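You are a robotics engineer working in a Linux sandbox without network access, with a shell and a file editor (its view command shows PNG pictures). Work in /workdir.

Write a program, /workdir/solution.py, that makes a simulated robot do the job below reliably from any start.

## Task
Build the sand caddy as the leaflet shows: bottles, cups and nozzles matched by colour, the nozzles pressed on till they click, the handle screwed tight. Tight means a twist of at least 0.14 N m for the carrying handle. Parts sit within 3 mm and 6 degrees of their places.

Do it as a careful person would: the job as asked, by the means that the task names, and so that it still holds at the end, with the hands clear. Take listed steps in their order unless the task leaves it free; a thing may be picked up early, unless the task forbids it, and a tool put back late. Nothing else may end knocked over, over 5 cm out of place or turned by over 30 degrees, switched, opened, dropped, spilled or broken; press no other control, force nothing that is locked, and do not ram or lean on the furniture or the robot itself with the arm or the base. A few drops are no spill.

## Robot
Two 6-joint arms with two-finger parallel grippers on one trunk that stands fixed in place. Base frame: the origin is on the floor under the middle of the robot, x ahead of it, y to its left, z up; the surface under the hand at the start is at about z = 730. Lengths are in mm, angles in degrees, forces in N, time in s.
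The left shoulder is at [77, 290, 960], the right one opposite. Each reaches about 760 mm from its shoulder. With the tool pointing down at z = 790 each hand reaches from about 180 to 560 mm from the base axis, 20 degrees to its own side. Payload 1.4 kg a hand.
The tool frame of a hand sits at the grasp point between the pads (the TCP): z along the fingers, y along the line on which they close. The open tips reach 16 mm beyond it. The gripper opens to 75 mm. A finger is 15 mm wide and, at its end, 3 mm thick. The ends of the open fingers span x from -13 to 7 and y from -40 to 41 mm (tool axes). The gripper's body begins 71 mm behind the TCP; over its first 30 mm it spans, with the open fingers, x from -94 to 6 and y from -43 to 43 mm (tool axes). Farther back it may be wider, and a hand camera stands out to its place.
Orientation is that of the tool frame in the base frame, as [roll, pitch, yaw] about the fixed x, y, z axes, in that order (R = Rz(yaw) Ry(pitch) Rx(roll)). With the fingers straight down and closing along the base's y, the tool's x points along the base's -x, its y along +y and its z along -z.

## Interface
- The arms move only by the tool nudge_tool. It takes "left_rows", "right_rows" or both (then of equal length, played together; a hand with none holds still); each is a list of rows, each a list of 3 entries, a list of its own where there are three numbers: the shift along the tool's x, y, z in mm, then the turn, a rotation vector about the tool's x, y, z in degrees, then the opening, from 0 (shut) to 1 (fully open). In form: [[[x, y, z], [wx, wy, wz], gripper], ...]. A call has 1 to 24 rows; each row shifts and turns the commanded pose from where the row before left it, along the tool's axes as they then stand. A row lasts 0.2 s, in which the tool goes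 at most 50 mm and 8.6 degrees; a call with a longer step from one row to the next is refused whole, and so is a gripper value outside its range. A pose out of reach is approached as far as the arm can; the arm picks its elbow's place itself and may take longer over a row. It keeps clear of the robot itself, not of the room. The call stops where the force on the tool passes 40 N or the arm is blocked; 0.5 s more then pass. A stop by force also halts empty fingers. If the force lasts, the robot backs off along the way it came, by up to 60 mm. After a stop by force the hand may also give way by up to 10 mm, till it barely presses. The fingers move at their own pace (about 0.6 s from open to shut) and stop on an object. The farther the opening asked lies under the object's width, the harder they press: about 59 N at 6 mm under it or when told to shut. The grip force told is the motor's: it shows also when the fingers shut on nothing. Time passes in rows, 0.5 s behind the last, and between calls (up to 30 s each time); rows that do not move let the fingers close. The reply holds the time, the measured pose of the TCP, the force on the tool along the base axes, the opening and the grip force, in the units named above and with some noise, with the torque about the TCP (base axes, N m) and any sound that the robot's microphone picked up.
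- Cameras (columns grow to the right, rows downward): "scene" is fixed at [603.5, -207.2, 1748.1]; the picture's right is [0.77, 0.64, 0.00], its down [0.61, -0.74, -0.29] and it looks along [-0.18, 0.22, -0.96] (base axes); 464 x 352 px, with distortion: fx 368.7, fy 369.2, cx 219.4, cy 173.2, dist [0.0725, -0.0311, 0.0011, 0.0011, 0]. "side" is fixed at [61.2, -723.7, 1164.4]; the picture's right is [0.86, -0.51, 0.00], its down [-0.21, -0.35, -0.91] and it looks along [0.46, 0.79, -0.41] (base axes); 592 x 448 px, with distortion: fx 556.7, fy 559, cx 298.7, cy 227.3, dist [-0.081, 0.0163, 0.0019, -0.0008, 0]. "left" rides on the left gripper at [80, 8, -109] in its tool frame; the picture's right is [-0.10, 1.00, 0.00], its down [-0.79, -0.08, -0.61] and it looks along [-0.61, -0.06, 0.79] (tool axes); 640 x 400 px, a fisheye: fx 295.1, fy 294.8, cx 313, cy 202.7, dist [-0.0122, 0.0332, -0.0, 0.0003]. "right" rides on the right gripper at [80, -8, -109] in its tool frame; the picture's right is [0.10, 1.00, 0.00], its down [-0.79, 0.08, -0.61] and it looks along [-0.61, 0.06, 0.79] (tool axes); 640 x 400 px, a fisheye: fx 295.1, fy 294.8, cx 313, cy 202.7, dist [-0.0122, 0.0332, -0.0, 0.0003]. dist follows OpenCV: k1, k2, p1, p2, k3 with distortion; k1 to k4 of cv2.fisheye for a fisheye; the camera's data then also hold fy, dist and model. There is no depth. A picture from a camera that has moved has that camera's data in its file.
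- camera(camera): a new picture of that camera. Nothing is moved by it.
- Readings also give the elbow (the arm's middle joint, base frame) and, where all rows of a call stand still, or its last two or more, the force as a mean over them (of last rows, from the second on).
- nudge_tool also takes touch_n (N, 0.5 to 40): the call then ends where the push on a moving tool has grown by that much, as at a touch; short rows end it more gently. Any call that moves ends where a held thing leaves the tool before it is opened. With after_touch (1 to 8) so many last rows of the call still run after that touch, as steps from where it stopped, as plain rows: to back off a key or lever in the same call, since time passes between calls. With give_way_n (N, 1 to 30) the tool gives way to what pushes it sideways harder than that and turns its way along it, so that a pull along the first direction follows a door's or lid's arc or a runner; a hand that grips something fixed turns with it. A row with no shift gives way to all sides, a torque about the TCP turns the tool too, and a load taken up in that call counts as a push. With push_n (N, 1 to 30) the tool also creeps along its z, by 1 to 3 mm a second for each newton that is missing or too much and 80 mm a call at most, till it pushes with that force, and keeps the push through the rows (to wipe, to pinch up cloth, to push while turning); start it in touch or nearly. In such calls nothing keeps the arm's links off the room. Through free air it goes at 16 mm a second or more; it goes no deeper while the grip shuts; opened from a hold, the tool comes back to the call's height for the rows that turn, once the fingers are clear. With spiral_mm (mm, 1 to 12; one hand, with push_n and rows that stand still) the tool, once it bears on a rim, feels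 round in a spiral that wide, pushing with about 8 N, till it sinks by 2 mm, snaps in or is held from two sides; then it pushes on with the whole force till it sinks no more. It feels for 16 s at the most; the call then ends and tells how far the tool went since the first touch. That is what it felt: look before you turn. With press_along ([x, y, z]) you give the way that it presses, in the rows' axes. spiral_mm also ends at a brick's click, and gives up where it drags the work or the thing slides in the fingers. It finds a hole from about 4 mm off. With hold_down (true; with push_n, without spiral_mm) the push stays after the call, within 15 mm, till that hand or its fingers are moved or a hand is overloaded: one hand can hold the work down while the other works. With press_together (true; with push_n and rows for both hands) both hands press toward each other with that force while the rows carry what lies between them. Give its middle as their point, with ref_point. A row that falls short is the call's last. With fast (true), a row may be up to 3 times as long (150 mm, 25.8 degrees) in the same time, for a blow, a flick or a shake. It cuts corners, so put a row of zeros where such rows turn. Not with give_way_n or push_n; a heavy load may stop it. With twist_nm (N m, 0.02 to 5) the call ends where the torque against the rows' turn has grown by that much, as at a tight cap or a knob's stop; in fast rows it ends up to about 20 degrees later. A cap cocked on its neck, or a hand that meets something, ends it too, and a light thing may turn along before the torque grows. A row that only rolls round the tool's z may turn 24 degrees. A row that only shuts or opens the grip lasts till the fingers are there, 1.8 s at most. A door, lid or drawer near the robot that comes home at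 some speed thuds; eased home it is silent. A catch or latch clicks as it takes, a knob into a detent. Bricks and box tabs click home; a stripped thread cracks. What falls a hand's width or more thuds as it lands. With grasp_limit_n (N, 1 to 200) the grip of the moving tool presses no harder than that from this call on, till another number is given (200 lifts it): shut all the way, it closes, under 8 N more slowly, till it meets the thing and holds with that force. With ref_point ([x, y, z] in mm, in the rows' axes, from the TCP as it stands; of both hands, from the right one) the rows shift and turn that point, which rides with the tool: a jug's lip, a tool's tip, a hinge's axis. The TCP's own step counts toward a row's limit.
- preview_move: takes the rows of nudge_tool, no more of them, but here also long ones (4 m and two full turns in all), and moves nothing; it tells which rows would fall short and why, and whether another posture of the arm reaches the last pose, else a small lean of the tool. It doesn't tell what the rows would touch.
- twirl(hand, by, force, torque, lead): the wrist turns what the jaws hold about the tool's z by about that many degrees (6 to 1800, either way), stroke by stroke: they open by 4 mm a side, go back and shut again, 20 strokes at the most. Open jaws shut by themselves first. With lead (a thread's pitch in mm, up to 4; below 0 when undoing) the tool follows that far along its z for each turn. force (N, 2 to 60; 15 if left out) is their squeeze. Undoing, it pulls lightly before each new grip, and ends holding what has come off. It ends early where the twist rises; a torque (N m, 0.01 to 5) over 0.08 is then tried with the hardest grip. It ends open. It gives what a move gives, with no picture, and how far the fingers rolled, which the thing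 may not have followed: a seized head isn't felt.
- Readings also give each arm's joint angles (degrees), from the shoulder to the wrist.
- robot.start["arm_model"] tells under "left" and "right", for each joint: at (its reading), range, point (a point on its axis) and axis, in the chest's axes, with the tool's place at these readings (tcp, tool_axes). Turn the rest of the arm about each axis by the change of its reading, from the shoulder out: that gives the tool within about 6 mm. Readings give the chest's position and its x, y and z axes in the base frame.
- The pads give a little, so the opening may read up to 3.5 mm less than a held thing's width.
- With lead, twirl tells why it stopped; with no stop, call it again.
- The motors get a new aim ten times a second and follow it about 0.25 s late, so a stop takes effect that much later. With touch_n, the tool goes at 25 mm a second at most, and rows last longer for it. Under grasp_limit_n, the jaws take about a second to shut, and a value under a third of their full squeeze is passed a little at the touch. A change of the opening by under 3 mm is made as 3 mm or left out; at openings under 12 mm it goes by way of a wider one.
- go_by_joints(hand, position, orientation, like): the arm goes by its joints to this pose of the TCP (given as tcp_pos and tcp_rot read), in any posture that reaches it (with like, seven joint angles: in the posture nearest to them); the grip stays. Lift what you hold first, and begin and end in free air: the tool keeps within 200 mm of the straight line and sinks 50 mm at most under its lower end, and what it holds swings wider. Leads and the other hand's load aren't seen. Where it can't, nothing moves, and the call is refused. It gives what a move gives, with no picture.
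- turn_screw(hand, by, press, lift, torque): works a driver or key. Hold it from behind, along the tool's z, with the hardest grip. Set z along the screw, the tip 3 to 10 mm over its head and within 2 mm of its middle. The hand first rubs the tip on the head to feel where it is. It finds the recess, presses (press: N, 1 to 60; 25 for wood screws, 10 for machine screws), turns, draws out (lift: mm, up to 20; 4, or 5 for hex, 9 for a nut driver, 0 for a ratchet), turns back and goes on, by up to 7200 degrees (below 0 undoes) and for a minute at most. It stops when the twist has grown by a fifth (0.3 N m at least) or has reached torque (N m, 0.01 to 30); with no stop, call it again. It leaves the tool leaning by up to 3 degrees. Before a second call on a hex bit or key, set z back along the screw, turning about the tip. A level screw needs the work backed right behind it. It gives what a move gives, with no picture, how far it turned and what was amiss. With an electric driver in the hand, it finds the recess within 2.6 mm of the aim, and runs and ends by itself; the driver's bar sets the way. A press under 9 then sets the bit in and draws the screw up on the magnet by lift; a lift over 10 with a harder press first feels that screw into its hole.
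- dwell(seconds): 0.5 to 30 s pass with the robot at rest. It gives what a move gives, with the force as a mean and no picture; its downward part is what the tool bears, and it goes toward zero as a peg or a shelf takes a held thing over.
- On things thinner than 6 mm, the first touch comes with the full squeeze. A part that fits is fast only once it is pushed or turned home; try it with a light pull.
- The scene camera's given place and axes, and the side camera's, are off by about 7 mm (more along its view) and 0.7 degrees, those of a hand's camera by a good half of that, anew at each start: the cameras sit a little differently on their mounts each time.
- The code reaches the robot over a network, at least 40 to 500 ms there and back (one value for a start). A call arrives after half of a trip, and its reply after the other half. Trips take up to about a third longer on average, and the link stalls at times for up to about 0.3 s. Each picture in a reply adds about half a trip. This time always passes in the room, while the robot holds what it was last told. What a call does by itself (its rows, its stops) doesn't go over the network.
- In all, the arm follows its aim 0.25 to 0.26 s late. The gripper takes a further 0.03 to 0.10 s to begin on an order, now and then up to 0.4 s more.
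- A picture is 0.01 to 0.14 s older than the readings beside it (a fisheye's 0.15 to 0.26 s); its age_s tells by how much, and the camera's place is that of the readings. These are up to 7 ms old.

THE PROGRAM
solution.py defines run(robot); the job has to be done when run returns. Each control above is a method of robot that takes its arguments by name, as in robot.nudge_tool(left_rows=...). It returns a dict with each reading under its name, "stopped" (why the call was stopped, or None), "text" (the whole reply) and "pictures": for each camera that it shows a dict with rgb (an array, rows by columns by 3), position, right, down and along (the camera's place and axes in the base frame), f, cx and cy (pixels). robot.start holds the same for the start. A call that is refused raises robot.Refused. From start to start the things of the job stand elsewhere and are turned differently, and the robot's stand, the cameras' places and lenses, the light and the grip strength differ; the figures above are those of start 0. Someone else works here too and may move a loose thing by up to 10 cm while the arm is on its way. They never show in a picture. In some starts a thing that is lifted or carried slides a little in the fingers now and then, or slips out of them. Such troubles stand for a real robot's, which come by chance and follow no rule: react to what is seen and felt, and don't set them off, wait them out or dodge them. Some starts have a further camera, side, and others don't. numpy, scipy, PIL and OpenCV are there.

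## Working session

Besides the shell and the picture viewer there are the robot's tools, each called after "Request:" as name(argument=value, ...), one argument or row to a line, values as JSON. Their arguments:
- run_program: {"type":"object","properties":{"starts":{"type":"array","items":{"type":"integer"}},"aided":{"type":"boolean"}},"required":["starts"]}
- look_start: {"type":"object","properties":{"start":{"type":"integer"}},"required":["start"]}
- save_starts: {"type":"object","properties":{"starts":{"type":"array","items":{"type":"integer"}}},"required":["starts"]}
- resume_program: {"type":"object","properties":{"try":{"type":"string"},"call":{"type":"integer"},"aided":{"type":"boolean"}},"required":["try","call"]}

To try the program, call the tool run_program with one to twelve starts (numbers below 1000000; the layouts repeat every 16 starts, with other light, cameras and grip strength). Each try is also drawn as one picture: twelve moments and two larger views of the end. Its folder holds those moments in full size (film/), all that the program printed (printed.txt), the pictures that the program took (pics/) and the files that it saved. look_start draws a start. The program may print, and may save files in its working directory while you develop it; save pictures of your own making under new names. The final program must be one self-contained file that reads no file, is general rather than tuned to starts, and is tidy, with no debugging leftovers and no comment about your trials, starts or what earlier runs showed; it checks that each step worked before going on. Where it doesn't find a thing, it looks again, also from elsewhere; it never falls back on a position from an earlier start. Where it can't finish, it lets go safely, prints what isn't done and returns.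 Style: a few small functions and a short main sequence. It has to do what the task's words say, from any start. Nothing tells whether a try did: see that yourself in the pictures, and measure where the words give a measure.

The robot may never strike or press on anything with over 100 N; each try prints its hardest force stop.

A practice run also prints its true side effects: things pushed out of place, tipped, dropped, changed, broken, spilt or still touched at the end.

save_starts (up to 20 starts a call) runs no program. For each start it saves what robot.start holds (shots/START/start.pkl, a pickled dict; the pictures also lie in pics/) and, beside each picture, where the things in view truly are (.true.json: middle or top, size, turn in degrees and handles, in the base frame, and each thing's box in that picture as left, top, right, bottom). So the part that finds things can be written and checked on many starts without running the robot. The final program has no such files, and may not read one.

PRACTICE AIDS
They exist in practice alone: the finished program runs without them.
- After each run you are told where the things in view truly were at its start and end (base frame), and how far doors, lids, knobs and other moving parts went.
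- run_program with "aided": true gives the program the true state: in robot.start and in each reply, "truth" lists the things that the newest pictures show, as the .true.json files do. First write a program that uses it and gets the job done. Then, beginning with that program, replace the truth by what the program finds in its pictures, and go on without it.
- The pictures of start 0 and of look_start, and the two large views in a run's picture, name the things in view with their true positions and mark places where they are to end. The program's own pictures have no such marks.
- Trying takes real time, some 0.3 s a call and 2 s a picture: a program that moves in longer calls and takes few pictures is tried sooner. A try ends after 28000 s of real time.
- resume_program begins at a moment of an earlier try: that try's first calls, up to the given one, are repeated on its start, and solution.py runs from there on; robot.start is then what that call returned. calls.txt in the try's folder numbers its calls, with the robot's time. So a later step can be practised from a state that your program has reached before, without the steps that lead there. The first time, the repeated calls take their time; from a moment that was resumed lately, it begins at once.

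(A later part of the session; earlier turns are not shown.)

View /workdir/pics/m_scene.png

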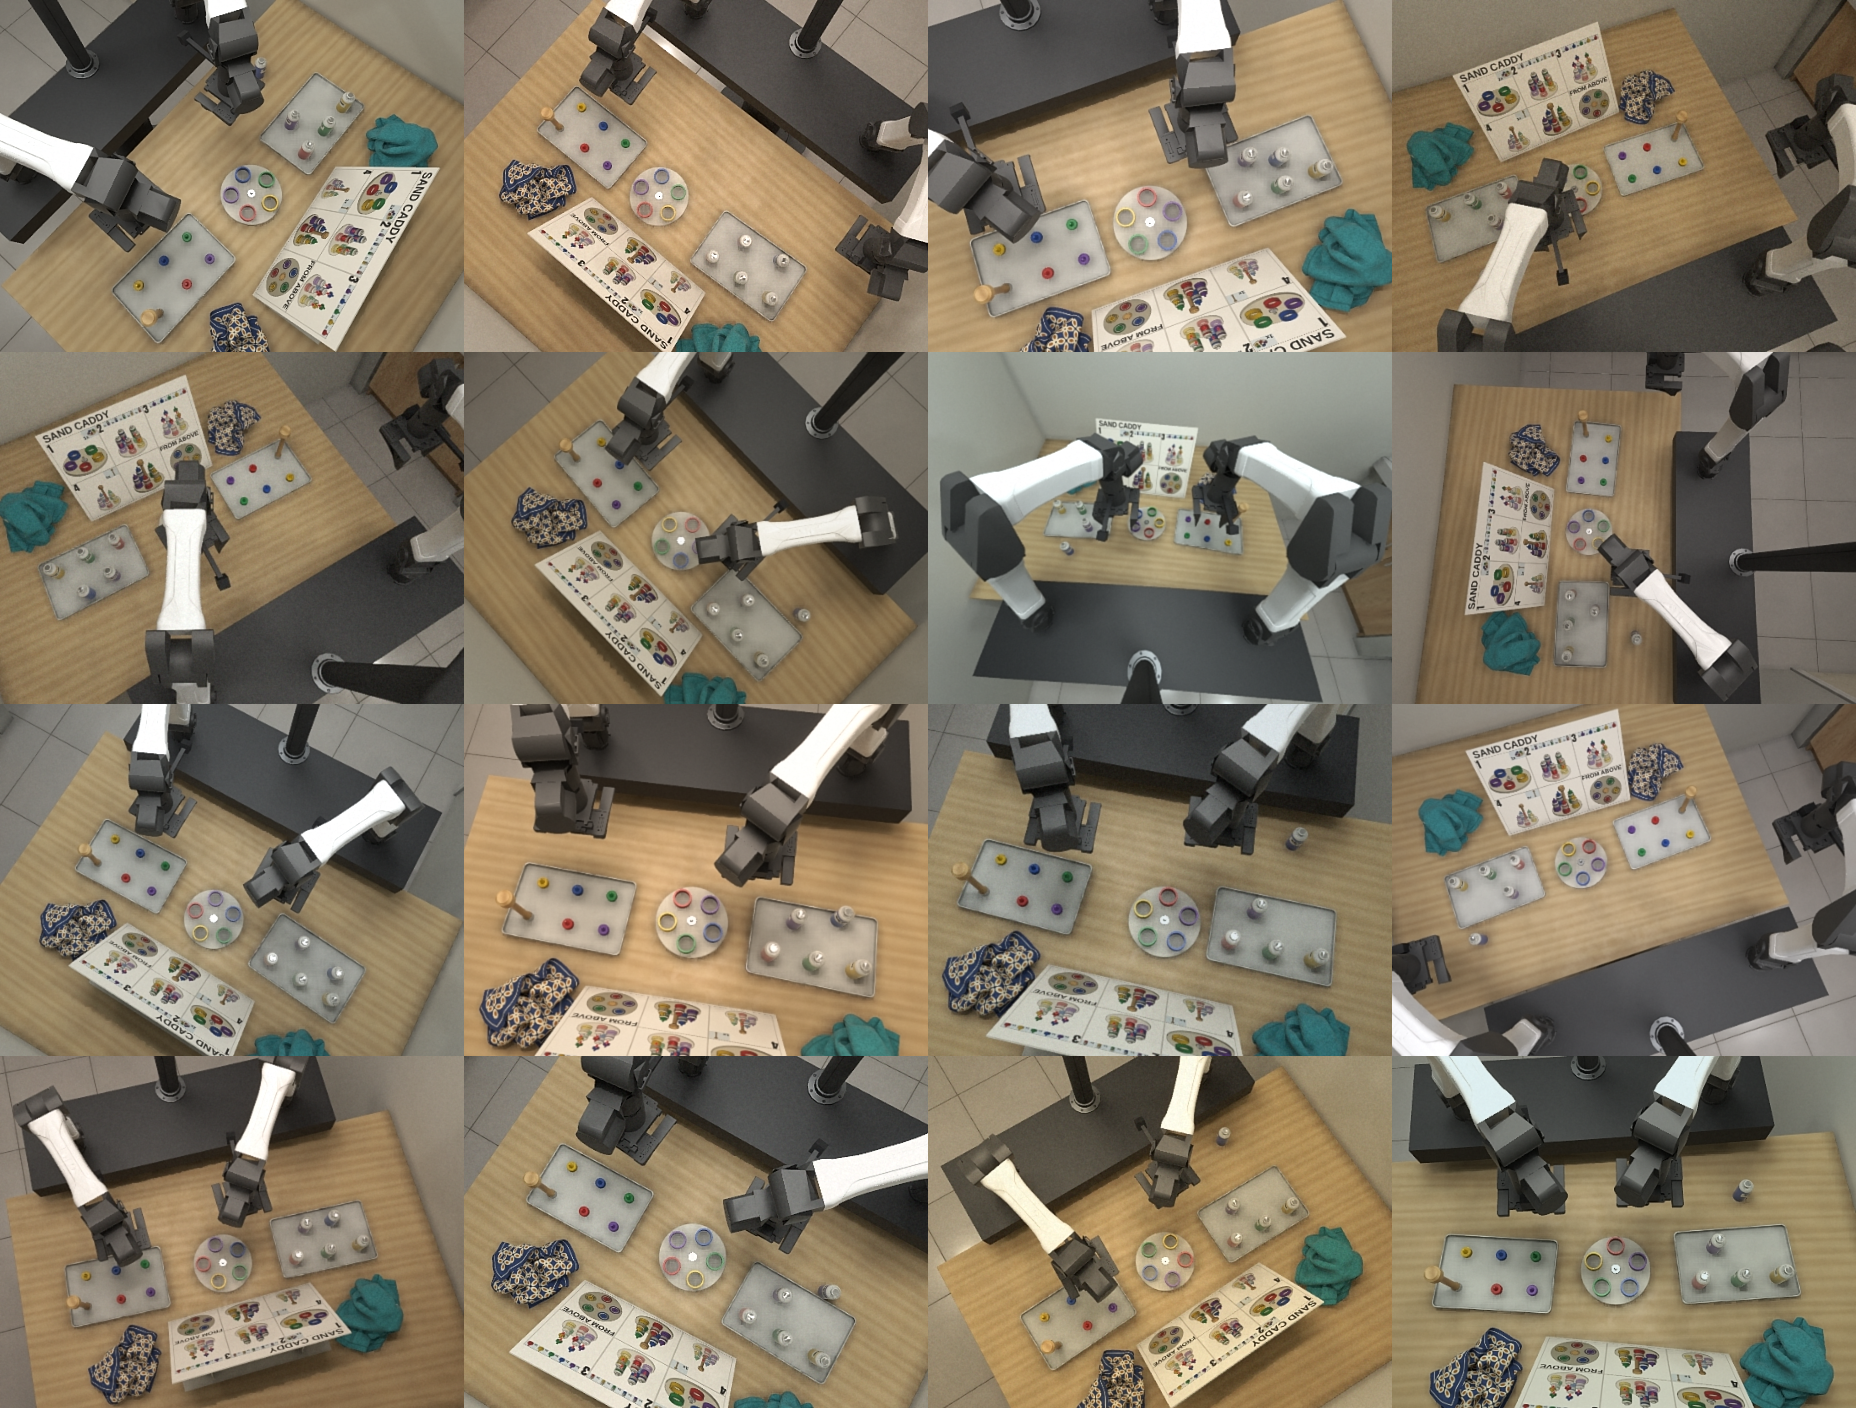

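View /workdir/pics/m_side.png

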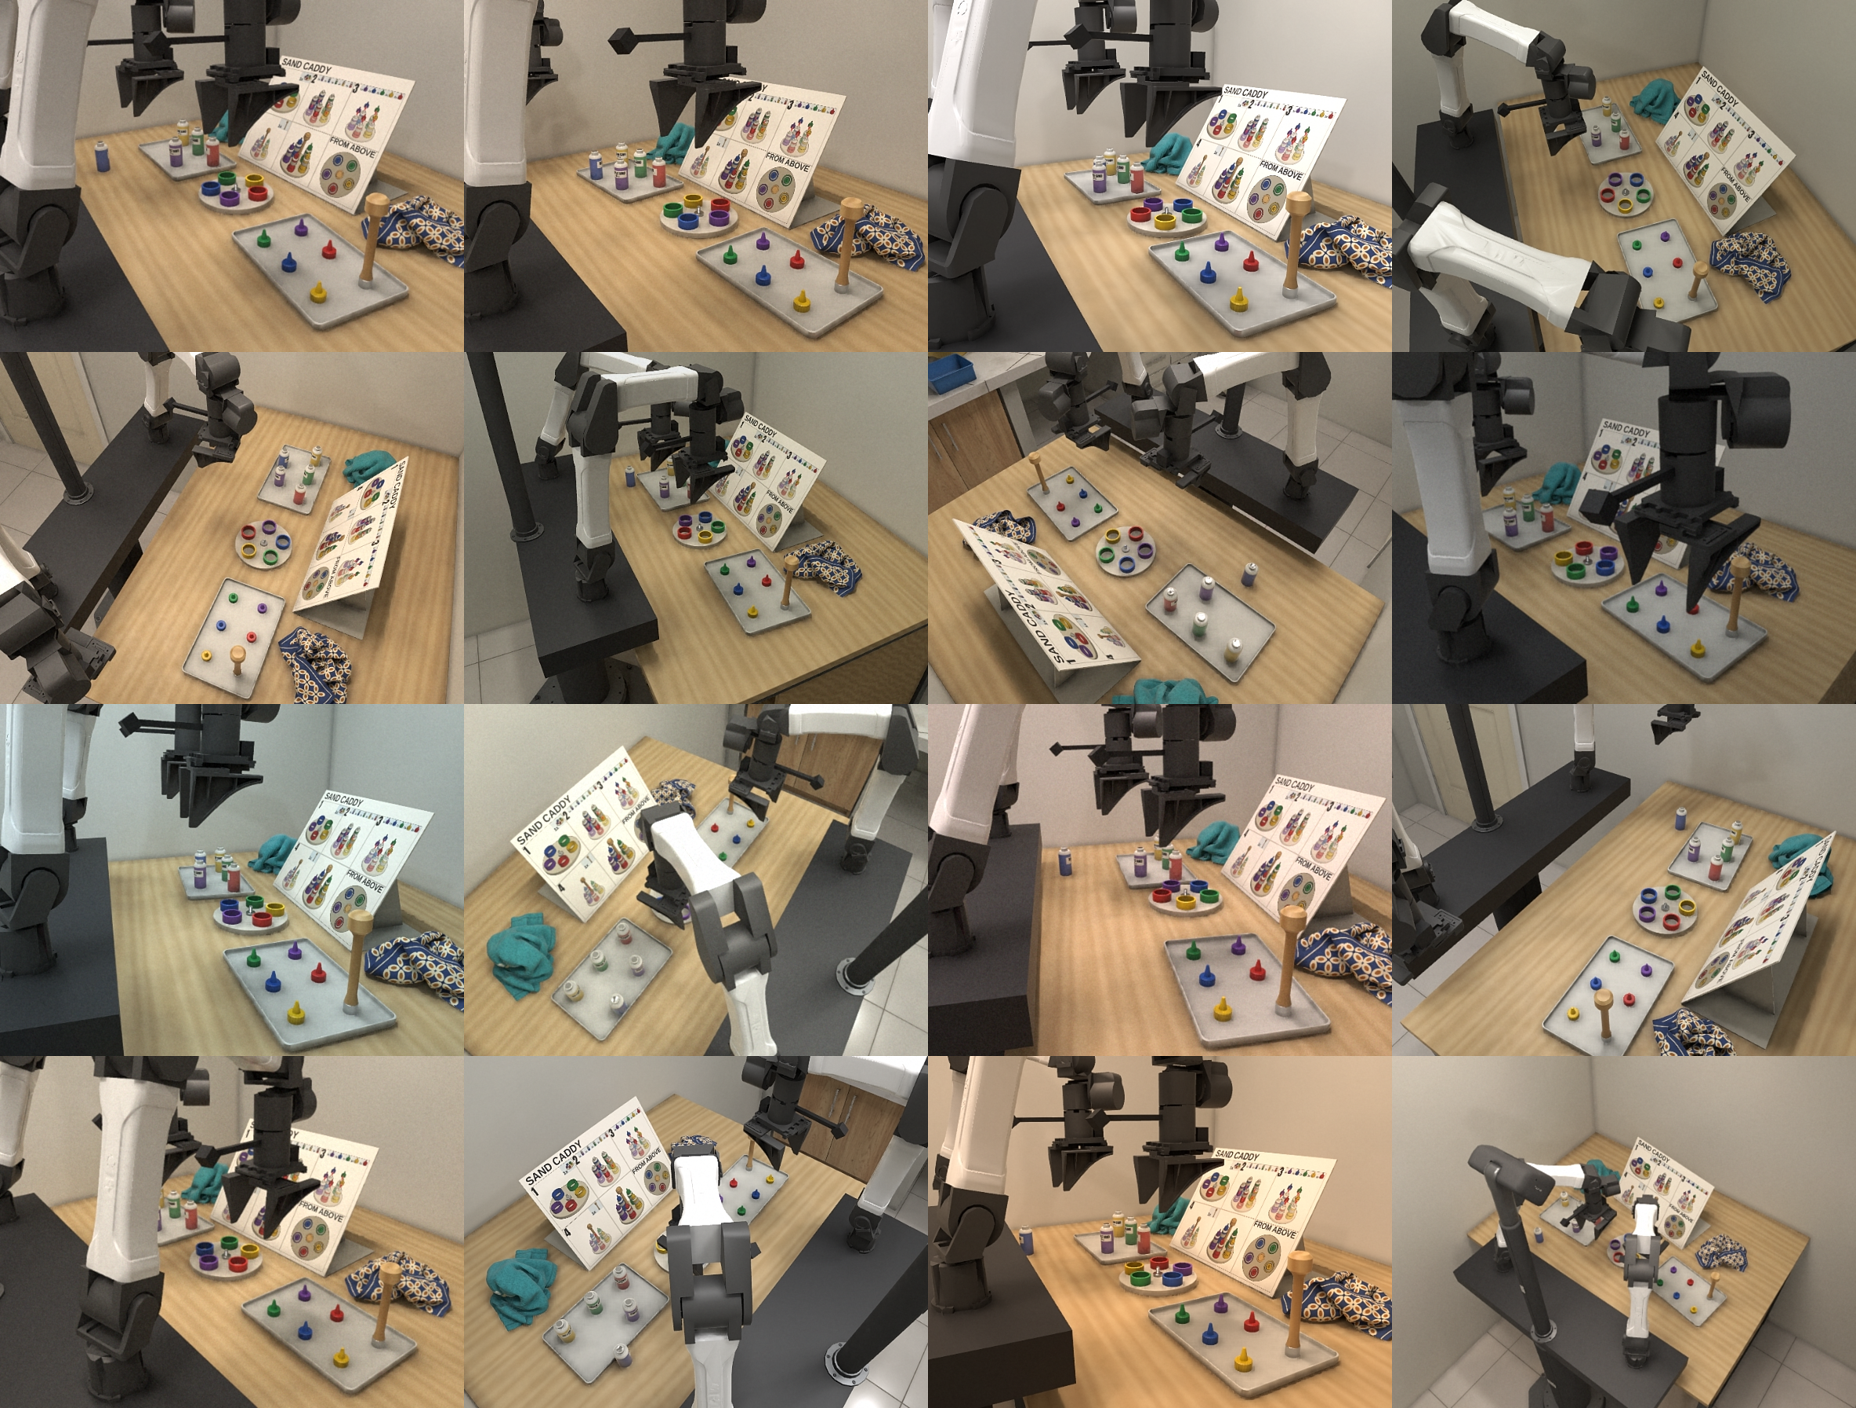

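View /workdir/pics/leaf.png

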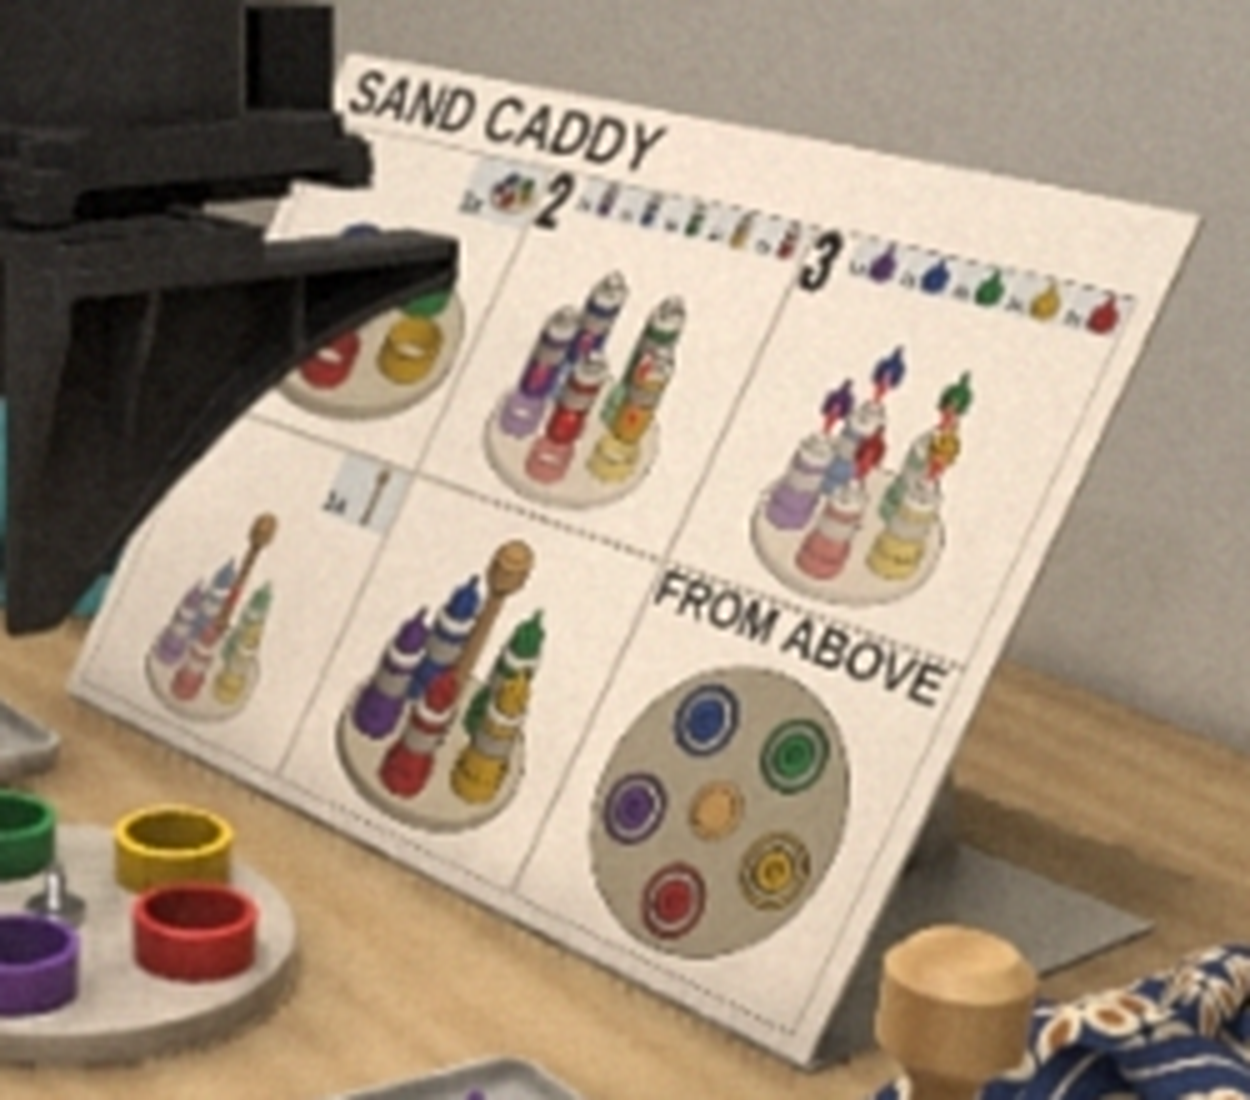

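```bash
cd /workdir; cat > solution.py <<'E'
import numpy as np, pickle, os, time
from scipy.spatial.transform import Rotation as Rot
def R_of(r,h): return Rot.from_euler('xyz', r[h+'_tcp_rot'], degrees=True).as_matrix()
def p_of(r,h): return np.array(r[h+'_tcp_pos'],float)
def orient(az,tilt):
    return Rot.from_euler('z',az,degrees=True).as_matrix()@Rot.from_euler('y',-tilt,degrees=True).as_matrix()@np.diag([-1.,1,-1])
def rows_to(p0,R0,p1,R1,g,step=30,rest=0):
    rv=Rot.from_matrix(R0.T@R1).as_rotvec(degrees=True)
    n=int(max(1,np.ceil(np.linalg.norm(p1-p0)/step),np.ceil(np.linalg.norm(rv)/7)))
    rows=[];R=R0
    for i in range(n):
        rows.append([(R.T@(p1-p0)/n).tolist(),(rv/n).tolist(),g]);R=R@Rot.from_rotvec(rv/n,degrees=True).as_matrix()
    return rows+[[[0,0,0],[0,0,0],g]]*rest
def run(robot):
    print(os.getcwd(), os.listdir('.'), [k for k in dir(robot) if not k.startswith('_')])
    log=[robot.start]
    r=robot.start
    h='left'
    cp,cR=p_of(r,h),R_of(r,h)
    def show(r):
        print(r['t'],r[h+'_tcp_pos'],r[h+'_tcp_rot'],r[h+'_wrist_force'],r[h+'_joint angles'],r['stopped'],list(r['pictures']),'cmd',cp.round(1))
        log.append(r)
    def go(p,R,g=1,rest=0):
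        nonlocal cp,cR
        p=np.array(p,float)
        t=time.time()
        r=robot.nudge_tool(**{h+'_rows':rows_to(cp,cR,p,R,g,rest=rest)})
        cp,cR=p,R
        show(r); print('  wall',round(time.time()-t,1))
        return r
    r=go([400,120,950],orient(-20,10))
    print(r['text']); print(r.keys())
    print(robot.preview_move(left_rows=rows_to(cp,cR,np.array([580,-50,800.]),orient(-30,0),1,step=50))['text'])
    go(cp,cR)
    go(cp,cR)
    for i in range(6): go(cp+[1,0,0],cR)
    for i in range(6): go(cp+[-1,0,0],cR)
    for i in range(4): go(cp+[0,2,0],cR)
    for i in range(4): go(cp+[0,-2,0],cR)
    for i in range(4): go(cp+[0,0,2],cR)
    for i in range(4): go(cp+[0,0,-2],cR)
    r=robot.camera(camera='left'); print(r['text']); log.append(r)
    go([490,50,850],orient(-30,20))
    r=robot.camera(camera='left'); log.append(r)
    go([490,50,810],orient(-30,20))
    r=robot.camera(camera='left'); log.append(r)
    go([520,50,900],orient(0,40))
    r=robot.camera(camera='left'); log.append(r)
    go([440,275,860],orient(0,20))
    r=robot.camera(camera='left'); log.append(r)
    h='right'
    cp,cR=p_of(r,h),R_of(r,h)
    go([430,-247,800],orient(0,20))
    r=robot.camera(camera='right'); log.append(r)
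    pickle.dump(log,open('log.pkl','wb'))
E
```

```text
(no output)
```

Request:
run_program(
  starts=[0],
  aided=true,
)

```text
start 0: the program crashed; ended at 32 s after 41 calls; force stops 0; side effects: none; picture: runs/002_start0/film.png
truly, at the start (base frame, mm): caddy foot middle [512.0, 38.0, 747.0], turned 28.0 degrees; red sand bottle middle [553.0, 227.0, 772.0], turned -140.0 degrees; yellow sand bottle middle [553.0, 415.0, 772.0], turned -65.0 degrees; green sand bottle middle [555.0, 321.0, 772.0], turned -90.0 degrees; blue sand bottle middle [295.0, 350.0, 768.0], turned 129.0 degrees; purple sand bottle middle [469.0, 275.0, 772.0], turned -65.0 degrees; red nozzle middle [532.0, -252.0, 749.0], turned -94.0 degrees; yellow nozzle middle [440.0, -332.0, 749.0], turned -94.0 degrees; green nozzle middle [454.0, -163.0, 749.0], turned -94.0 degrees; blue nozzle middle [448.0, -247.0, 749.0], turned -94.0 degrees; purple nozzle middle [536.0, -167.0, 749.0], turned -94.0 degrees; carrying handle middle [525.0, -347.0, 812.0], turned -94.0 degrees; nozzle tray middle [492.0, -254.0, 738.0], turned -94.0 degrees; bottle tray middle [513.0, 321.0, 737.0], turned -90.0 degrees
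truly, at the end (base frame, mm): caddy foot middle [512.0, 38.0, 747.0], turned 28.0 degrees; red sand bottle middle [553.0, 227.0, 772.0], turned -140.0 degrees; yellow sand bottle middle [553.0, 415.0, 772.0], turned -65.0 degrees; green sand bottle middle [555.0, 321.0, 772.0], turned -90.0 degrees; blue sand bottle middle [295.0, 350.0, 768.0], turned 129.0 degrees; purple sand bottle middle [469.0, 275.0, 772.0], turned -65.0 degrees; red nozzle middle [532.0, -252.0, 749.0], turned -94.0 degrees; yellow nozzle middle [440.0, -332.0, 749.0], turned -94.0 degrees; green nozzle middle [454.0, -163.0, 749.0], turned -94.0 degrees; blue nozzle middle [448.0, -247.0, 749.0], turned -94.0 degrees; purple nozzle middle [536.0, -167.0, 749.0], turned -94.0 degrees; carrying handle middle [525.0, -347.0, 812.0], turned -94.0 degrees; bottle tray middle [513.0, 321.0, 737.0], turned -90.0 degrees; nozzle tray middle [492.0, -254.0, 738.0], turned -94.0 degrees; teal t-shirt middle [751.0, 395.0, 762.0], its own corners (two of the hem, then the upper outer ends) [[672.0, 390.0, 731.0], [744.0, 399.0, 731.0], [800.0, 297.0, 731.0], [696.0, 472.0, 731.0]], the middle of its top edge [835.0, 373.0, 735.0], 20% lying open; caddy leaflet middle [756.0, 52.0, 863.0], turned -86.0 degrees
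, 25.8, 0.0, 79.7, 65.6, 91.0, 6.9] None [] cmd [400. 122. 950.]
  wall 0.8
18.4 [397.5, 123.0, 945.8] [-179.9, 9.0, 159.8] [-1.1, 1.2, -0.6] [27.3, 25.8, 0.0, 79.6, 65.6, 91.0, 7.0] None [] cmd [400. 120. 950.]
  wall 0.8
19.1 [398.8, 122.8, 947.2] [-179.9, 9.3, 159.8] [-0.3, 0.2, 0.3] [27.3, 25.8, 0.0, 79.3, 65.6, 91.0, 7.0] None [] cmd [400. 120. 952.]
  wall 0.8
19.9 [399.3, 121.8, 949.1] [-179.9, 9.4, 159.8] [-1.1, 0.8, -1.2] [27.3, 25.8, 0.0, 78.9, 65.9, 91.0, 7.0] None [] cmd [400. 120. 954.]
  wall 0.8
20.6 [399.3, 121.8, 951.2] [-179.9, 9.4, 159.8] [-0.2, -0.3, -0.7] [27.3, 25.8, 0.0, 78.4, 66.4, 91.0, 7.0] None [] cmd [400. 120. 956.]
  wall 0.8
21.4 [399.3, 122.1, 953.1] [-179.9, 9.4, 159.8] [-1.4, 0.4, -0.1] [27.3, 25.8, 0.0, 78.0, 66.8, 91.0, 7.0] None [] cmd [400. 120. 958.]
  wall 0.7
22.2 [400.0, 121.5, 954.1] [-179.9, 9.6, 159.8] [0.5, 0.0, 0.8] [27.3, 25.8, 0.0, 77.9, 66.8, 91.0, 7.0] None [] cmd [400. 120. 956.]
  wall 1.4
22.9 [400.0, 121.4, 954.0] [-179.9, 9.6, 159.8] [0.5, -1.1, -0.7] [27.4, 25.8, 0.0, 77.9, 66.8, 91.0, 7.0] None [] cmd [400. 120. 954.]
  wall 0.9
23.7 [400.5, 121.4, 953.5] [-179.8, 9.8, 159.8] [2.4, -1.9, 1.3] [27.3, 25.8, 0.0, 77.9, 66.5, 91.0, 7.0] None [] cmd [400. 120. 952.]
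  wall 0.8
24.5 [400.3, 121.2, 950.9] [-179.8, 9.7, 159.8] [2.8, -0.8, 0.7] [27.4, 25.8, 0.0, 78.5, 66.1, 91.0, 7.0] None [] cmd [400. 120. 950.]
  wall 0.8
taken
26.4 [487.6, 54.5, 856.0] [179.5, 19.7, 150.5] [-2.9, 2.3, -0.4] [30.1, 44.9, 0.0, 70.2, 45.2, 90.7, 0.5] None [] cmd [490.  50. 850.]
  wall 1.7
27.4 [492.8, 50.6, 820.2] [179.6, 20.8, 150.5] [0.2, 0.1, 1.6] [30.1, 47.7, 0.0, 73.9, 37.6, 90.6, 0.6] None [] cmd [490.  50. 810.]
  wall 1.0
29.3 [519.5, 53.4, 892.3] [179.4, 38.8, 179.3] [2.2, -1.0, -0.2] [32.4, 36.1, 0.0, 82.1, 27.7, 109.8, 25.8] None [] cmd [520.  50. 900.]
  wall 1.6
31.7 [442.9, 275.8, 857.1] [179.4, 20.1, -179.9] [2.8, -0.4, -0.8] [4.1, 21.1, 0.0, 108.1, 30.8, 92.0, 4.0] None [] cmd [440. 275. 860.]
  wall 2.1
Traceback (most recent call last):
  File "solution.py", line 52, in run
    cp,cR=p_of(r,h),R_of(r,h)
          ~~~~^^^^^
  File "solution.py", line 4, in p_of
    def p_of(r,h): return np.array(r[h+'_tcp_pos'],float)
                                   ~^^^^^^^^^^^^^^
KeyError: 'right_tcp_pos'
```

```bash
cd /workdir; ls -R runs | head -50; cat runs/002_start0/printed.txt | head -90; cat runs/002_start0/calls.txt | head
```

```text
runs:
002_start0

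runs/002_start0:
calls.txt
film
film.png
pics
printed.txt
solution.py

runs/002_start0/film:
00_0s.png
01_5s.png
02_5s.png
03_11s.png
04_11s.png
05_16s.png
06_16s.png
07_21s.png
08_21s.png
09_27s.png
10_27s.png
11_32s.png

runs/002_start0/pics:
000_left.json
000_left.png
000_right.json
000_right.png
000_scene.json
000_scene.png
000_side.json
000_side.png
037_left.json
037_left.png
039_left.json
039_left.png
042_left.json
042_left.png
044_left.json
044_left.png
046_left.json
046_left.png
/workdir/runs/002_start0 ['.link', 'solution.py', 'printed.txt', 'pics'] ['Refused', 'start']
1.4 [395.5, 121.5, 951.4] [-179.7, 9.6, 160.3] [-3.9, 2.1, -0.9] [27.6, 24.8, 0.0, 79.8, 65.8, 91.1, 7.8] None [] cmd [400. 120. 950.]
  wall 1.3
t: 1.4
left_tcp_pos: [395.5, 121.5, 951.4]
left_tcp_rot: [-179.7, 9.6, 160.3]
left_wrist_force: [-3.9, 2.1, -0.9]
left_torque: [0.0, 0.03, 0.01]
left_opening: 74.9
left_grasp_force: 0.0
left_joint angles: [27.6, 24.8, 0.0, 79.8, 65.8, 91.1, 7.8]
left_elbow: [175.9, 238.9, 1200.0]
right_tcp_pos: [340.5, -199.6, 981.0]
right_tcp_rot: [179.4, 0.1, -180.0]
right_wrist_force: [0.5, -0.2, 0.8]
right_torque: [0.0, -0.01, 0.01]
right_opening: 74.9
right_grasp_force: 0.0
right_joint angles: [16.9, 14.5, 0.0, 87.9, 77.3, 89.5, 16.9]
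right_elbow: [142.0, -275.1, 1216.1]
left joints allow a turn about the tool's z of: [130.0, -110.0]
chest position: [0.1, -0.1, 959.8]
chest axes: [[1.0, 0.0, 0.0], [0.0, 1.0, 0.0], [0.0, 0.0, 1.0]]
dict_keys(['stopped', 'text', 't', 'left_tcp_pos', 'left_tcp_rot', 'left_wrist_force', 'left_torque', 'left_opening', 'left_grasp_force', 'left_joint angles', 'left_elbow', 'right_tcp_pos', 'right_tcp_rot', 'right_wrist_force', 'right_torque', 'right_opening', 'right_grasp_force', 'right_joint angles', 'right_elbow', "left joints allow a turn about the tool's z of", 'chest position', 'chest axes', 'truth', 'pictures'])
left hand would fall short: row 3, 4, 5, 6 (row 3: joint 4 at its end (1 is at the shoulder); short by 17.0 mm and 1.0 degrees; no clear posture reaches the last pose from here)
2.2 [395.8, 121.5, 951.6] [-179.8, 9.7, 160.0] [-0.8, 0.5, -0.3] [27.6, 24.8, 0.0, 79.8, 65.7, 91.0, 7.5] None [] cmd [400. 120. 950.]
  wall 0.7
3.0 [395.8, 121.5, 951.6] [-179.8, 9.7, 160.0] [-1.3, 0.1, -1.5] [27.6, 24.8, 0.0, 79.8, 65.7, 91.0, 7.5] None [] cmd [400. 120. 950.]
  wall 0.7
3.7 [396.5, 121.0, 951.5] [-179.8, 9.7, 160.0] [-1.9, 1.0, 0.7] [27.6, 25.0, 0.0, 79.6, 65.7, 91.1, 7.5] None [] cmd [401. 120. 950.]
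  wall 0.8
4.5 [397.8, 120.6, 951.2] [-179.8, 9.8, 160.0] [-1.7, 0.8, -1.3] [27.6, 25.2, 0.0, 79.3, 65.7, 91.1, 7.5] None [] cmd [402. 120. 950.]
  wall 0.7
5.3 [400.1, 119.4, 951.8] [-179.7, 10.1, 160.0] [-2.5, 0.5, -1.4] [27.6, 25.5, 0.0, 78.7, 65.7, 91.1, 7.5] None [] cmd [403. 120. 950.]
  wall 0.7
6.0 [401.0, 119.1, 951.5] [-179.7, 10.2, 160.0] [-2.2, 1.6, -0.5] [27.5, 25.8, 0.0, 78.4, 65.7, 91.0, 7.4] None [] cmd [404. 120. 950.]
  wall 1.4
6.8 [403.1, 118.3, 952.4] [-179.7, 10.3, 160.0] [-2.0, 0.1, -1.1] [27.5, 26.0, 0.0, 77.9, 65.8, 91.0, 7.4] None [] cmd [405. 120. 950.]
  wall 0.7
7.6 [403.7, 118.2, 952.3] [-179.7, 10.4, 160.0] [-2.3, -0.2, -0.1] [27.5, 26.2, 0.0, 77.7, 65.8, 91.1, 7.4] None [] cmd [406. 120. 950.]
  wall 0.7
8.4 [404.0, 118.7, 952.5] [-179.7, 10.4, 160.1] [-1.7, 0.3, -0.7] [27.4, 26.1, 0.0, 77.7, 65.8, 91.0, 7.4] None [] cmd [405. 120. 950.]
  wall 0.7
9.1 [403.9, 118.4, 952.5] [-179.7, 10.4, 160.0] [-1.0, -0.1, -0.2] [27.5, 26.1, 0.0, 77.7, 65.8, 91.0, 7.4] None [] cmd [404. 120. 950.]
  wall 0.7
9.9 [402.1, 119.1, 951.0] [-179.7, 10.0, 160.0] [1.0, -0.8, 1.1] [27.5, 26.1, 0.0, 78.1, 65.8, 91.0, 7.4] None [] cmd [403. 120. 950.]
  wall 0.7
10.7 [402.1, 119.1, 950.9] [-179.7, 10.0, 160.0] [1.1, -0.6, 0.1] [27.5, 26.1, 0.0, 78.1, 65.8, 91.0, 7.4] None [] cmd [402. 120. 950.]
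  wall 0.7
11.4 [401.2, 119.5, 949.7] [-179.8, 9.8, 160.0] [0.3, -0.5, 1.2] [27.5, 26.1, 0.0, 78.3, 65.8, 91.0, 7.4] None [] cmd [401. 120. 950.]
  wall 1.4
12.2 [399.4, 120.2, 947.7] [-179.8, 9.3, 160.0] [0.6, 0.0, 0.7] [27.5, 26.1, 0.0, 78.8, 65.8, 91.0, 7.4] None [] cmd [400. 120. 950.]
  wall 0.7
13.0 [398.9, 121.0, 947.2] [-179.8, 9.2, 160.0] [1.2, -1.0, 1.3] [27.4, 26.1, 0.0, 79.0, 65.8, 91.0, 7.4] None [] cmd [400. 122. 950.]
  wall 0.7
13.7 [398.5, 122.9, 946.1] [-179.9, 9.0, 160.1] [1.9, -1.2, 0.1] [27.2, 26.0, 0.0, 79.3, 65.8, 91.0, 7.2] None [] cmd [400. 124. 950.]
  wall 0.7
14.5 [398.9, 124.3, 946.0] [-179.9, 8.9, 160.1] [1.3, -1.5, 0.8] [27.1, 26.0, 0.0, 79.4, 65.8, 91.0, 7.1] None [] cmd [400. 126. 950.]
  wall 0.8
15.3 [398.7, 126.9, 945.6] [180.0, 8.9, 160.1] [1.2, -1.0, -0.3] [26.7, 25.8, 0.0, 79.7, 65.6, 91.0, 6.8] None [] cmd [400. 128. 950.]
  wall 0.8
16.1 [398.6, 126.1, 945.3] [180.0, 8.9, 160.1] [1.9, 0.2, -0.3] [26.9, 25.8, 0.0, 79.7, 65.6, 91.0, 6.8] None [] cmd [400. 126. 950.]
  wall 0.8
16.8 [398.2, 125.3, 945.5] [-180.0, 8.9, 160.0] [0.5, 0.0, -0.9] [27.0, 25.8, 0.0, 79.7, 65.6, 91.0, 6.8] None [] cmd [400. 124. 950.]
  wall 1.4
17.6 [398.0, 124.8, 945.6] [180.0, 8.9, 159.9] [1.0, 0.7, -0.2] [27.1, 25.8, 0.0, 79.7, 65.6, 91.0, 6.9] None [] cmd [400. 122. 950.]
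  wall 0.8
18.4 [397.5, 123.0, 945.8] [-179.9, 9.0, 159.8] [-1.1, 1.2, -0.6] [27.3, 25.8, 0.0, 79.6, 65.6, 91.0, 7.0] None [] cmd [400. 120. 950.]
  wall 0.8
19.1 [398.8, 122.8, 947.2] [-179.9, 9.3, 159.8] [-0.3, 0.2, 0.3] [27.3, 25.8, 0.0, 79.3, 65.6, 91.0, 7.0] None [] cmd [400. 120. 952.]
  wall 0.8
19.9 [399.3, 121.8, 949.1] [-179.9, 9.4, 159.8] [-1.1, 0.8, -1.2] [27.3, 25.8, 0.0, 78.9, 65.9, 91.0, 7.0] None [] cmd [400. 120. 954.]
  wall 0.8
20.6 [399.3, 121.8, 951.2] [-179.9, 9.4, 159.8] [-0.2, -0.3, -0.7] [27.3, 25.8, 0.0, 78.4, 66.4, 91.0, 7.0] None [] cmd [400. 120. 956.]
  wall 0.8
21.4 [399.3, 122.1, 953.1] [-179.9, 9.4, 159.8] [-1.4, 0.4, -0.1] [27.3, 25.8, 0.0, 78.0, 66.8, 91.0, 7.0] None [] cmd [400. 120. 958.]
  wall 0.7
22.2 [400.0, 121.5, 954.1] [-179.9, 9.6, 159.8] [0.5, 0.0, 0.8] [27.3, 25.8, 0.0, 77.9, 66.8, 91.0, 7.0] None [] cmd [400. 120. 956.]
  wall 1.4
22.9 [400.0, 121.4, 954.0] [-179.9, 9.6, 159.8] [0.5, -1.1, -0.7] [27.4, 25.8, 0.0, 77.9, 66.8, 91.0, 7.0] None [] cmd [400. 120. 954.]
  wall 0.9
23.7 [400.5, 121.4, 953.5] [-179.8, 9.8, 159.8] [2.4, -1.9, 1.3] [27.3, 25.8, 0.0, 77.9, 66.5, 91.0, 7.0] None [] cmd [400. 120. 952.]
  wall 0.8
24.5 [400.3, 121.2, 950.9] [-179.8, 9.7, 159.8] [2.8, -0.8, 0.7] [27.4, 25.8, 0.0, 78.5, 66.1, 91.0, 7.0] None [] cmd [400. 120. 950.]
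  wall 0.8
taken
26.4 [487.6, 54.5, 856.0] [179.5, 19.7, 150.5] [-2.9, 2.3, -0.4] [30.1, 44.9, 0.0, 70.2, 45.2, 90.7, 0.5] None [] cmd [490.  50. 850.]
  wall 1.7
27.4 [492.8, 50.6, 820.2] [179.6, 20.8, 150.5] [0.2, 0.1, 1.6] [30.1, 47.7, 0.0, 73.9, 37.6, 90.6, 0.6] None [] cmd [490.  50. 810.]
  wall 1.0
1 1.4 s nudge_tool
2 1.4 s preview_move
3 2.2 s nudge_tool
4 3.0 s nudge_tool
5 3.7 s nudge_tool
6 4.5 s nudge_tool
7 5.3 s nudge_tool
8 6.0 s nudge_tool
9 6.8 s nudge_tool
10 7.6 s nudge_tool
```

```bash
cd /workdir; cat > mont.py <<'E'
import sys
from PIL import Image, ImageDraw
def mont(out,files,cols=2,scale=1.0,crop=None):
    ims=[Image.open(f).convert('RGB') for f in files]
    if crop: ims=[i.crop(crop) for i in ims]
    ims=[i.resize((int(i.width*scale),int(i.height*scale)),Image.LANCZOS) for i in ims]
    w=max(i.width for i in ims);h=max(i.height for i in ims)
    M=Image.new('RGB',(w*cols,h*((len(ims)+cols-1)//cols)))
    for k,(im,f) in enumerate(zip(ims,files)):
        ImageDraw.Draw(im).text((3,3),f.split('/')[-1][:-4],fill=(255,0,255))
        M.paste(im,((k%cols)*w,(k//cols)*h))
    M.save(out)
if __name__=='__main__':
    import argparse
    a=argparse.ArgumentParser();a.add_argument('files',nargs='+');a.add_argument('-o',default='pics/m.png');a.add_argument('-c',type=int,default=2);a.add_argument('-s',type=float,default=1);a.add_argument('-r',default=None)
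    a=a.parse_args(); mont(a.o,a.files,a.c,a.s,tuple(map(int,a.r.split(','))) if a.r else None)
E
python3 mont.py runs/002_start0/pics/0{39,42,44,46}_left.png -s 1.4
```

```text
(no output)
```

View /workdir/pics/m.png

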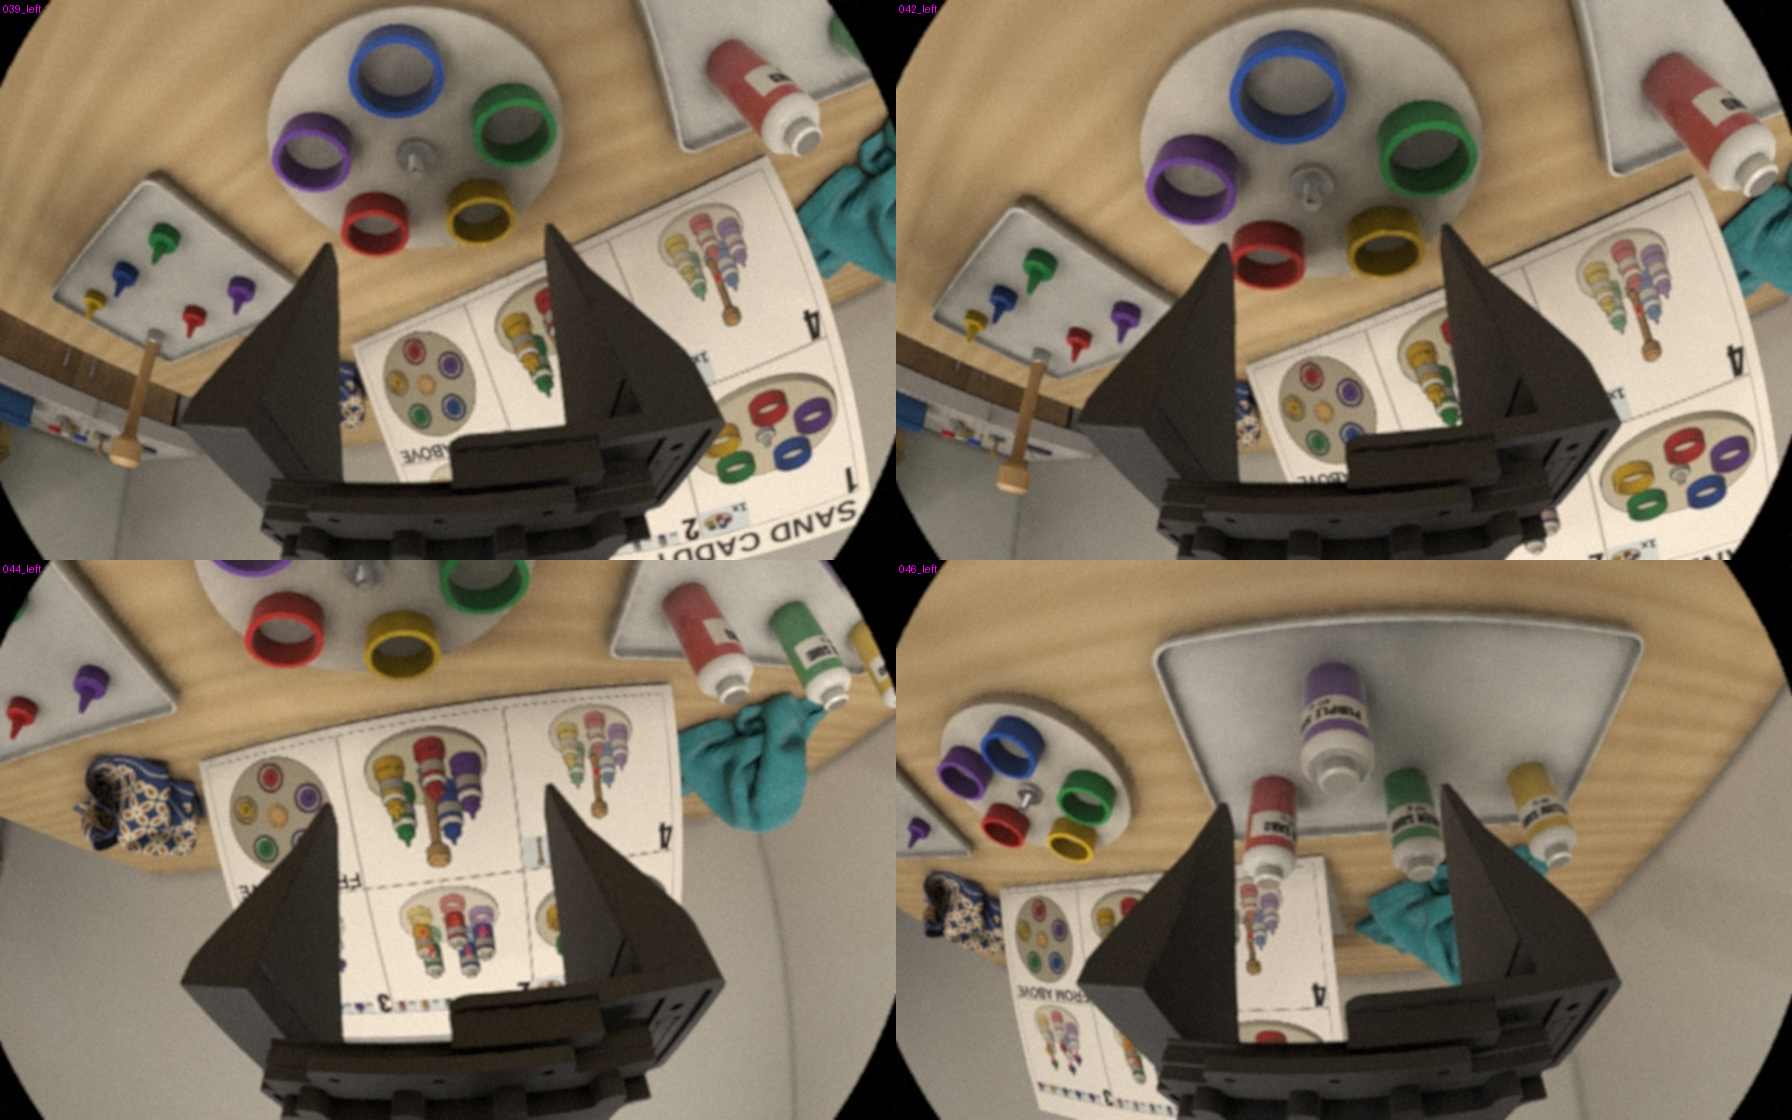

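```bash
cd /workdir; cat > devlib.py <<'E'
import numpy as np, pickle, os, time
from scipy.spatial.transform import Rotation as Rot
def R_of(r,h): return Rot.from_euler('xyz', r[h+'_tcp_rot'], degrees=True).as_matrix()
def p_of(r,h): return np.array(r[h+'_tcp_pos'],float)
def orient(az,tilt):
    return Rot.from_euler('z',az,degrees=True).as_matrix()@Rot.from_euler('y',-tilt,degrees=True).as_matrix()@np.diag([-1.,1,-1])
def rows_to(p0,R0,p1,R1,g,step=30,rest=0):
    rv=Rot.from_matrix(R0.T@R1).as_rotvec(degrees=True)
    n=int(max(1,np.ceil(np.linalg.norm(p1-p0)/step),np.ceil(np.linalg.norm(rv)/7)))
    rows=[];R=R0
    for i in range(n):
        rows.append([(R.T@(p1-p0)/n).tolist(),(rv/n).tolist(),g]);R=R@Rot.from_rotvec(rv/n,degrees=True).as_matrix()
    return rows+[[[0,0,0],[0,0,0],g]]*rest
class Dev:
    def __init__(s,robot):
        s.robot=robot; s.r=robot.start; s.log=[dict(robot.start)]
        s.c={h:[p_of(s.r,h),R_of(s.r,h)] for h in ('left','right')}; s.g={'left':1,'right':1}
    def show(s,h,r):
        s.r=r
        print(h[0],r['t'],r[h+'_tcp_pos'],r[h+'_tcp_rot'],'F',r[h+'_wrist_force'],r[h+'_torque'],'open',r[h+'_opening'],r[h+'_grasp_force'],r[h+'_joint angles'],r['stopped'],'cmd',s.c[h][0].round(1))
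        extra=[l for l in r['text'].split('\n') if not l.startswith(('t:','left_','right_','chest','left joints allow','right joints allow'))]
        if extra: print('    >>',extra)
    def go(s,h,p,R=None,g=None,rest=0,step=30,**kw):
        p=np.array(p,float); R=s.c[h][1] if R is None else R
        if g is not None: s.g[h]=g
        r=s.robot.nudge_tool(**{h+'_rows':rows_to(*s.c[h],p,R,s.g[h],rest=rest,step=step)},**kw)
        s.c[h]=[p,R]; s.show(h,r); return r
    def pic(s,cam):
        r=s.robot.camera(camera=cam); d=dict(s.r); d.update(pictures=r['pictures'],truth=r.get('truth'),cmd={k:list(v) for k,v in s.c.items()}); s.log.append(d); return d
    def save(s): pickle.dump(s.log,open('log.pkl','wb'))
E
cat > solution.py <<'E'
import sys; sys.path.insert(0,'/workdir')
from devlib import *
def run(robot):
    d=Dev(robot)
    print(robot.start['truth'])
    L='left';R='right'
    for p,az,t in [([490,50,850],-30,0),([490,50,850],-30,20),([490,50,800],-30,10),([490,50,800],-30,30),([520,20,810],-30,40),([490,50,830],-70,20),([490,50,830],10,20),([490,50,900],-30,10),([450,50,790],-30,45),([440,275,860],0,20),([450,275,825],0,40),([420,275,800],0,45),([470,275,850],0,0),([470,200,950],0,45),([550,150,950],0,70),([330,400,930],0,0)]:
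        d.go(L,p,orient(az,t),rest=1); r=d.pic(L)
    print(r['truth'])
    d.pic('scene');d.pic('side')
    for p,az,t in [([430,-247,850],0,20),([440,-247,790],0,10),([430,-247,790],0,40),([448,-247,780],0,0),([470,-347,850],0,40),([470,-347,880],0,60),([470,-347,930],0,10),([450,-200,900],20,20),([490,20,850],35,20),([490,20,800],35,30),([490,20,830],75,20),([490,20,830],0,20),([470,20,830],35,0),([540,-50,950],0,70)]:
        d.go(R,p,orient(az,t),rest=1); d.pic(R)
    d.save()
E
```

```text
(no output)
```

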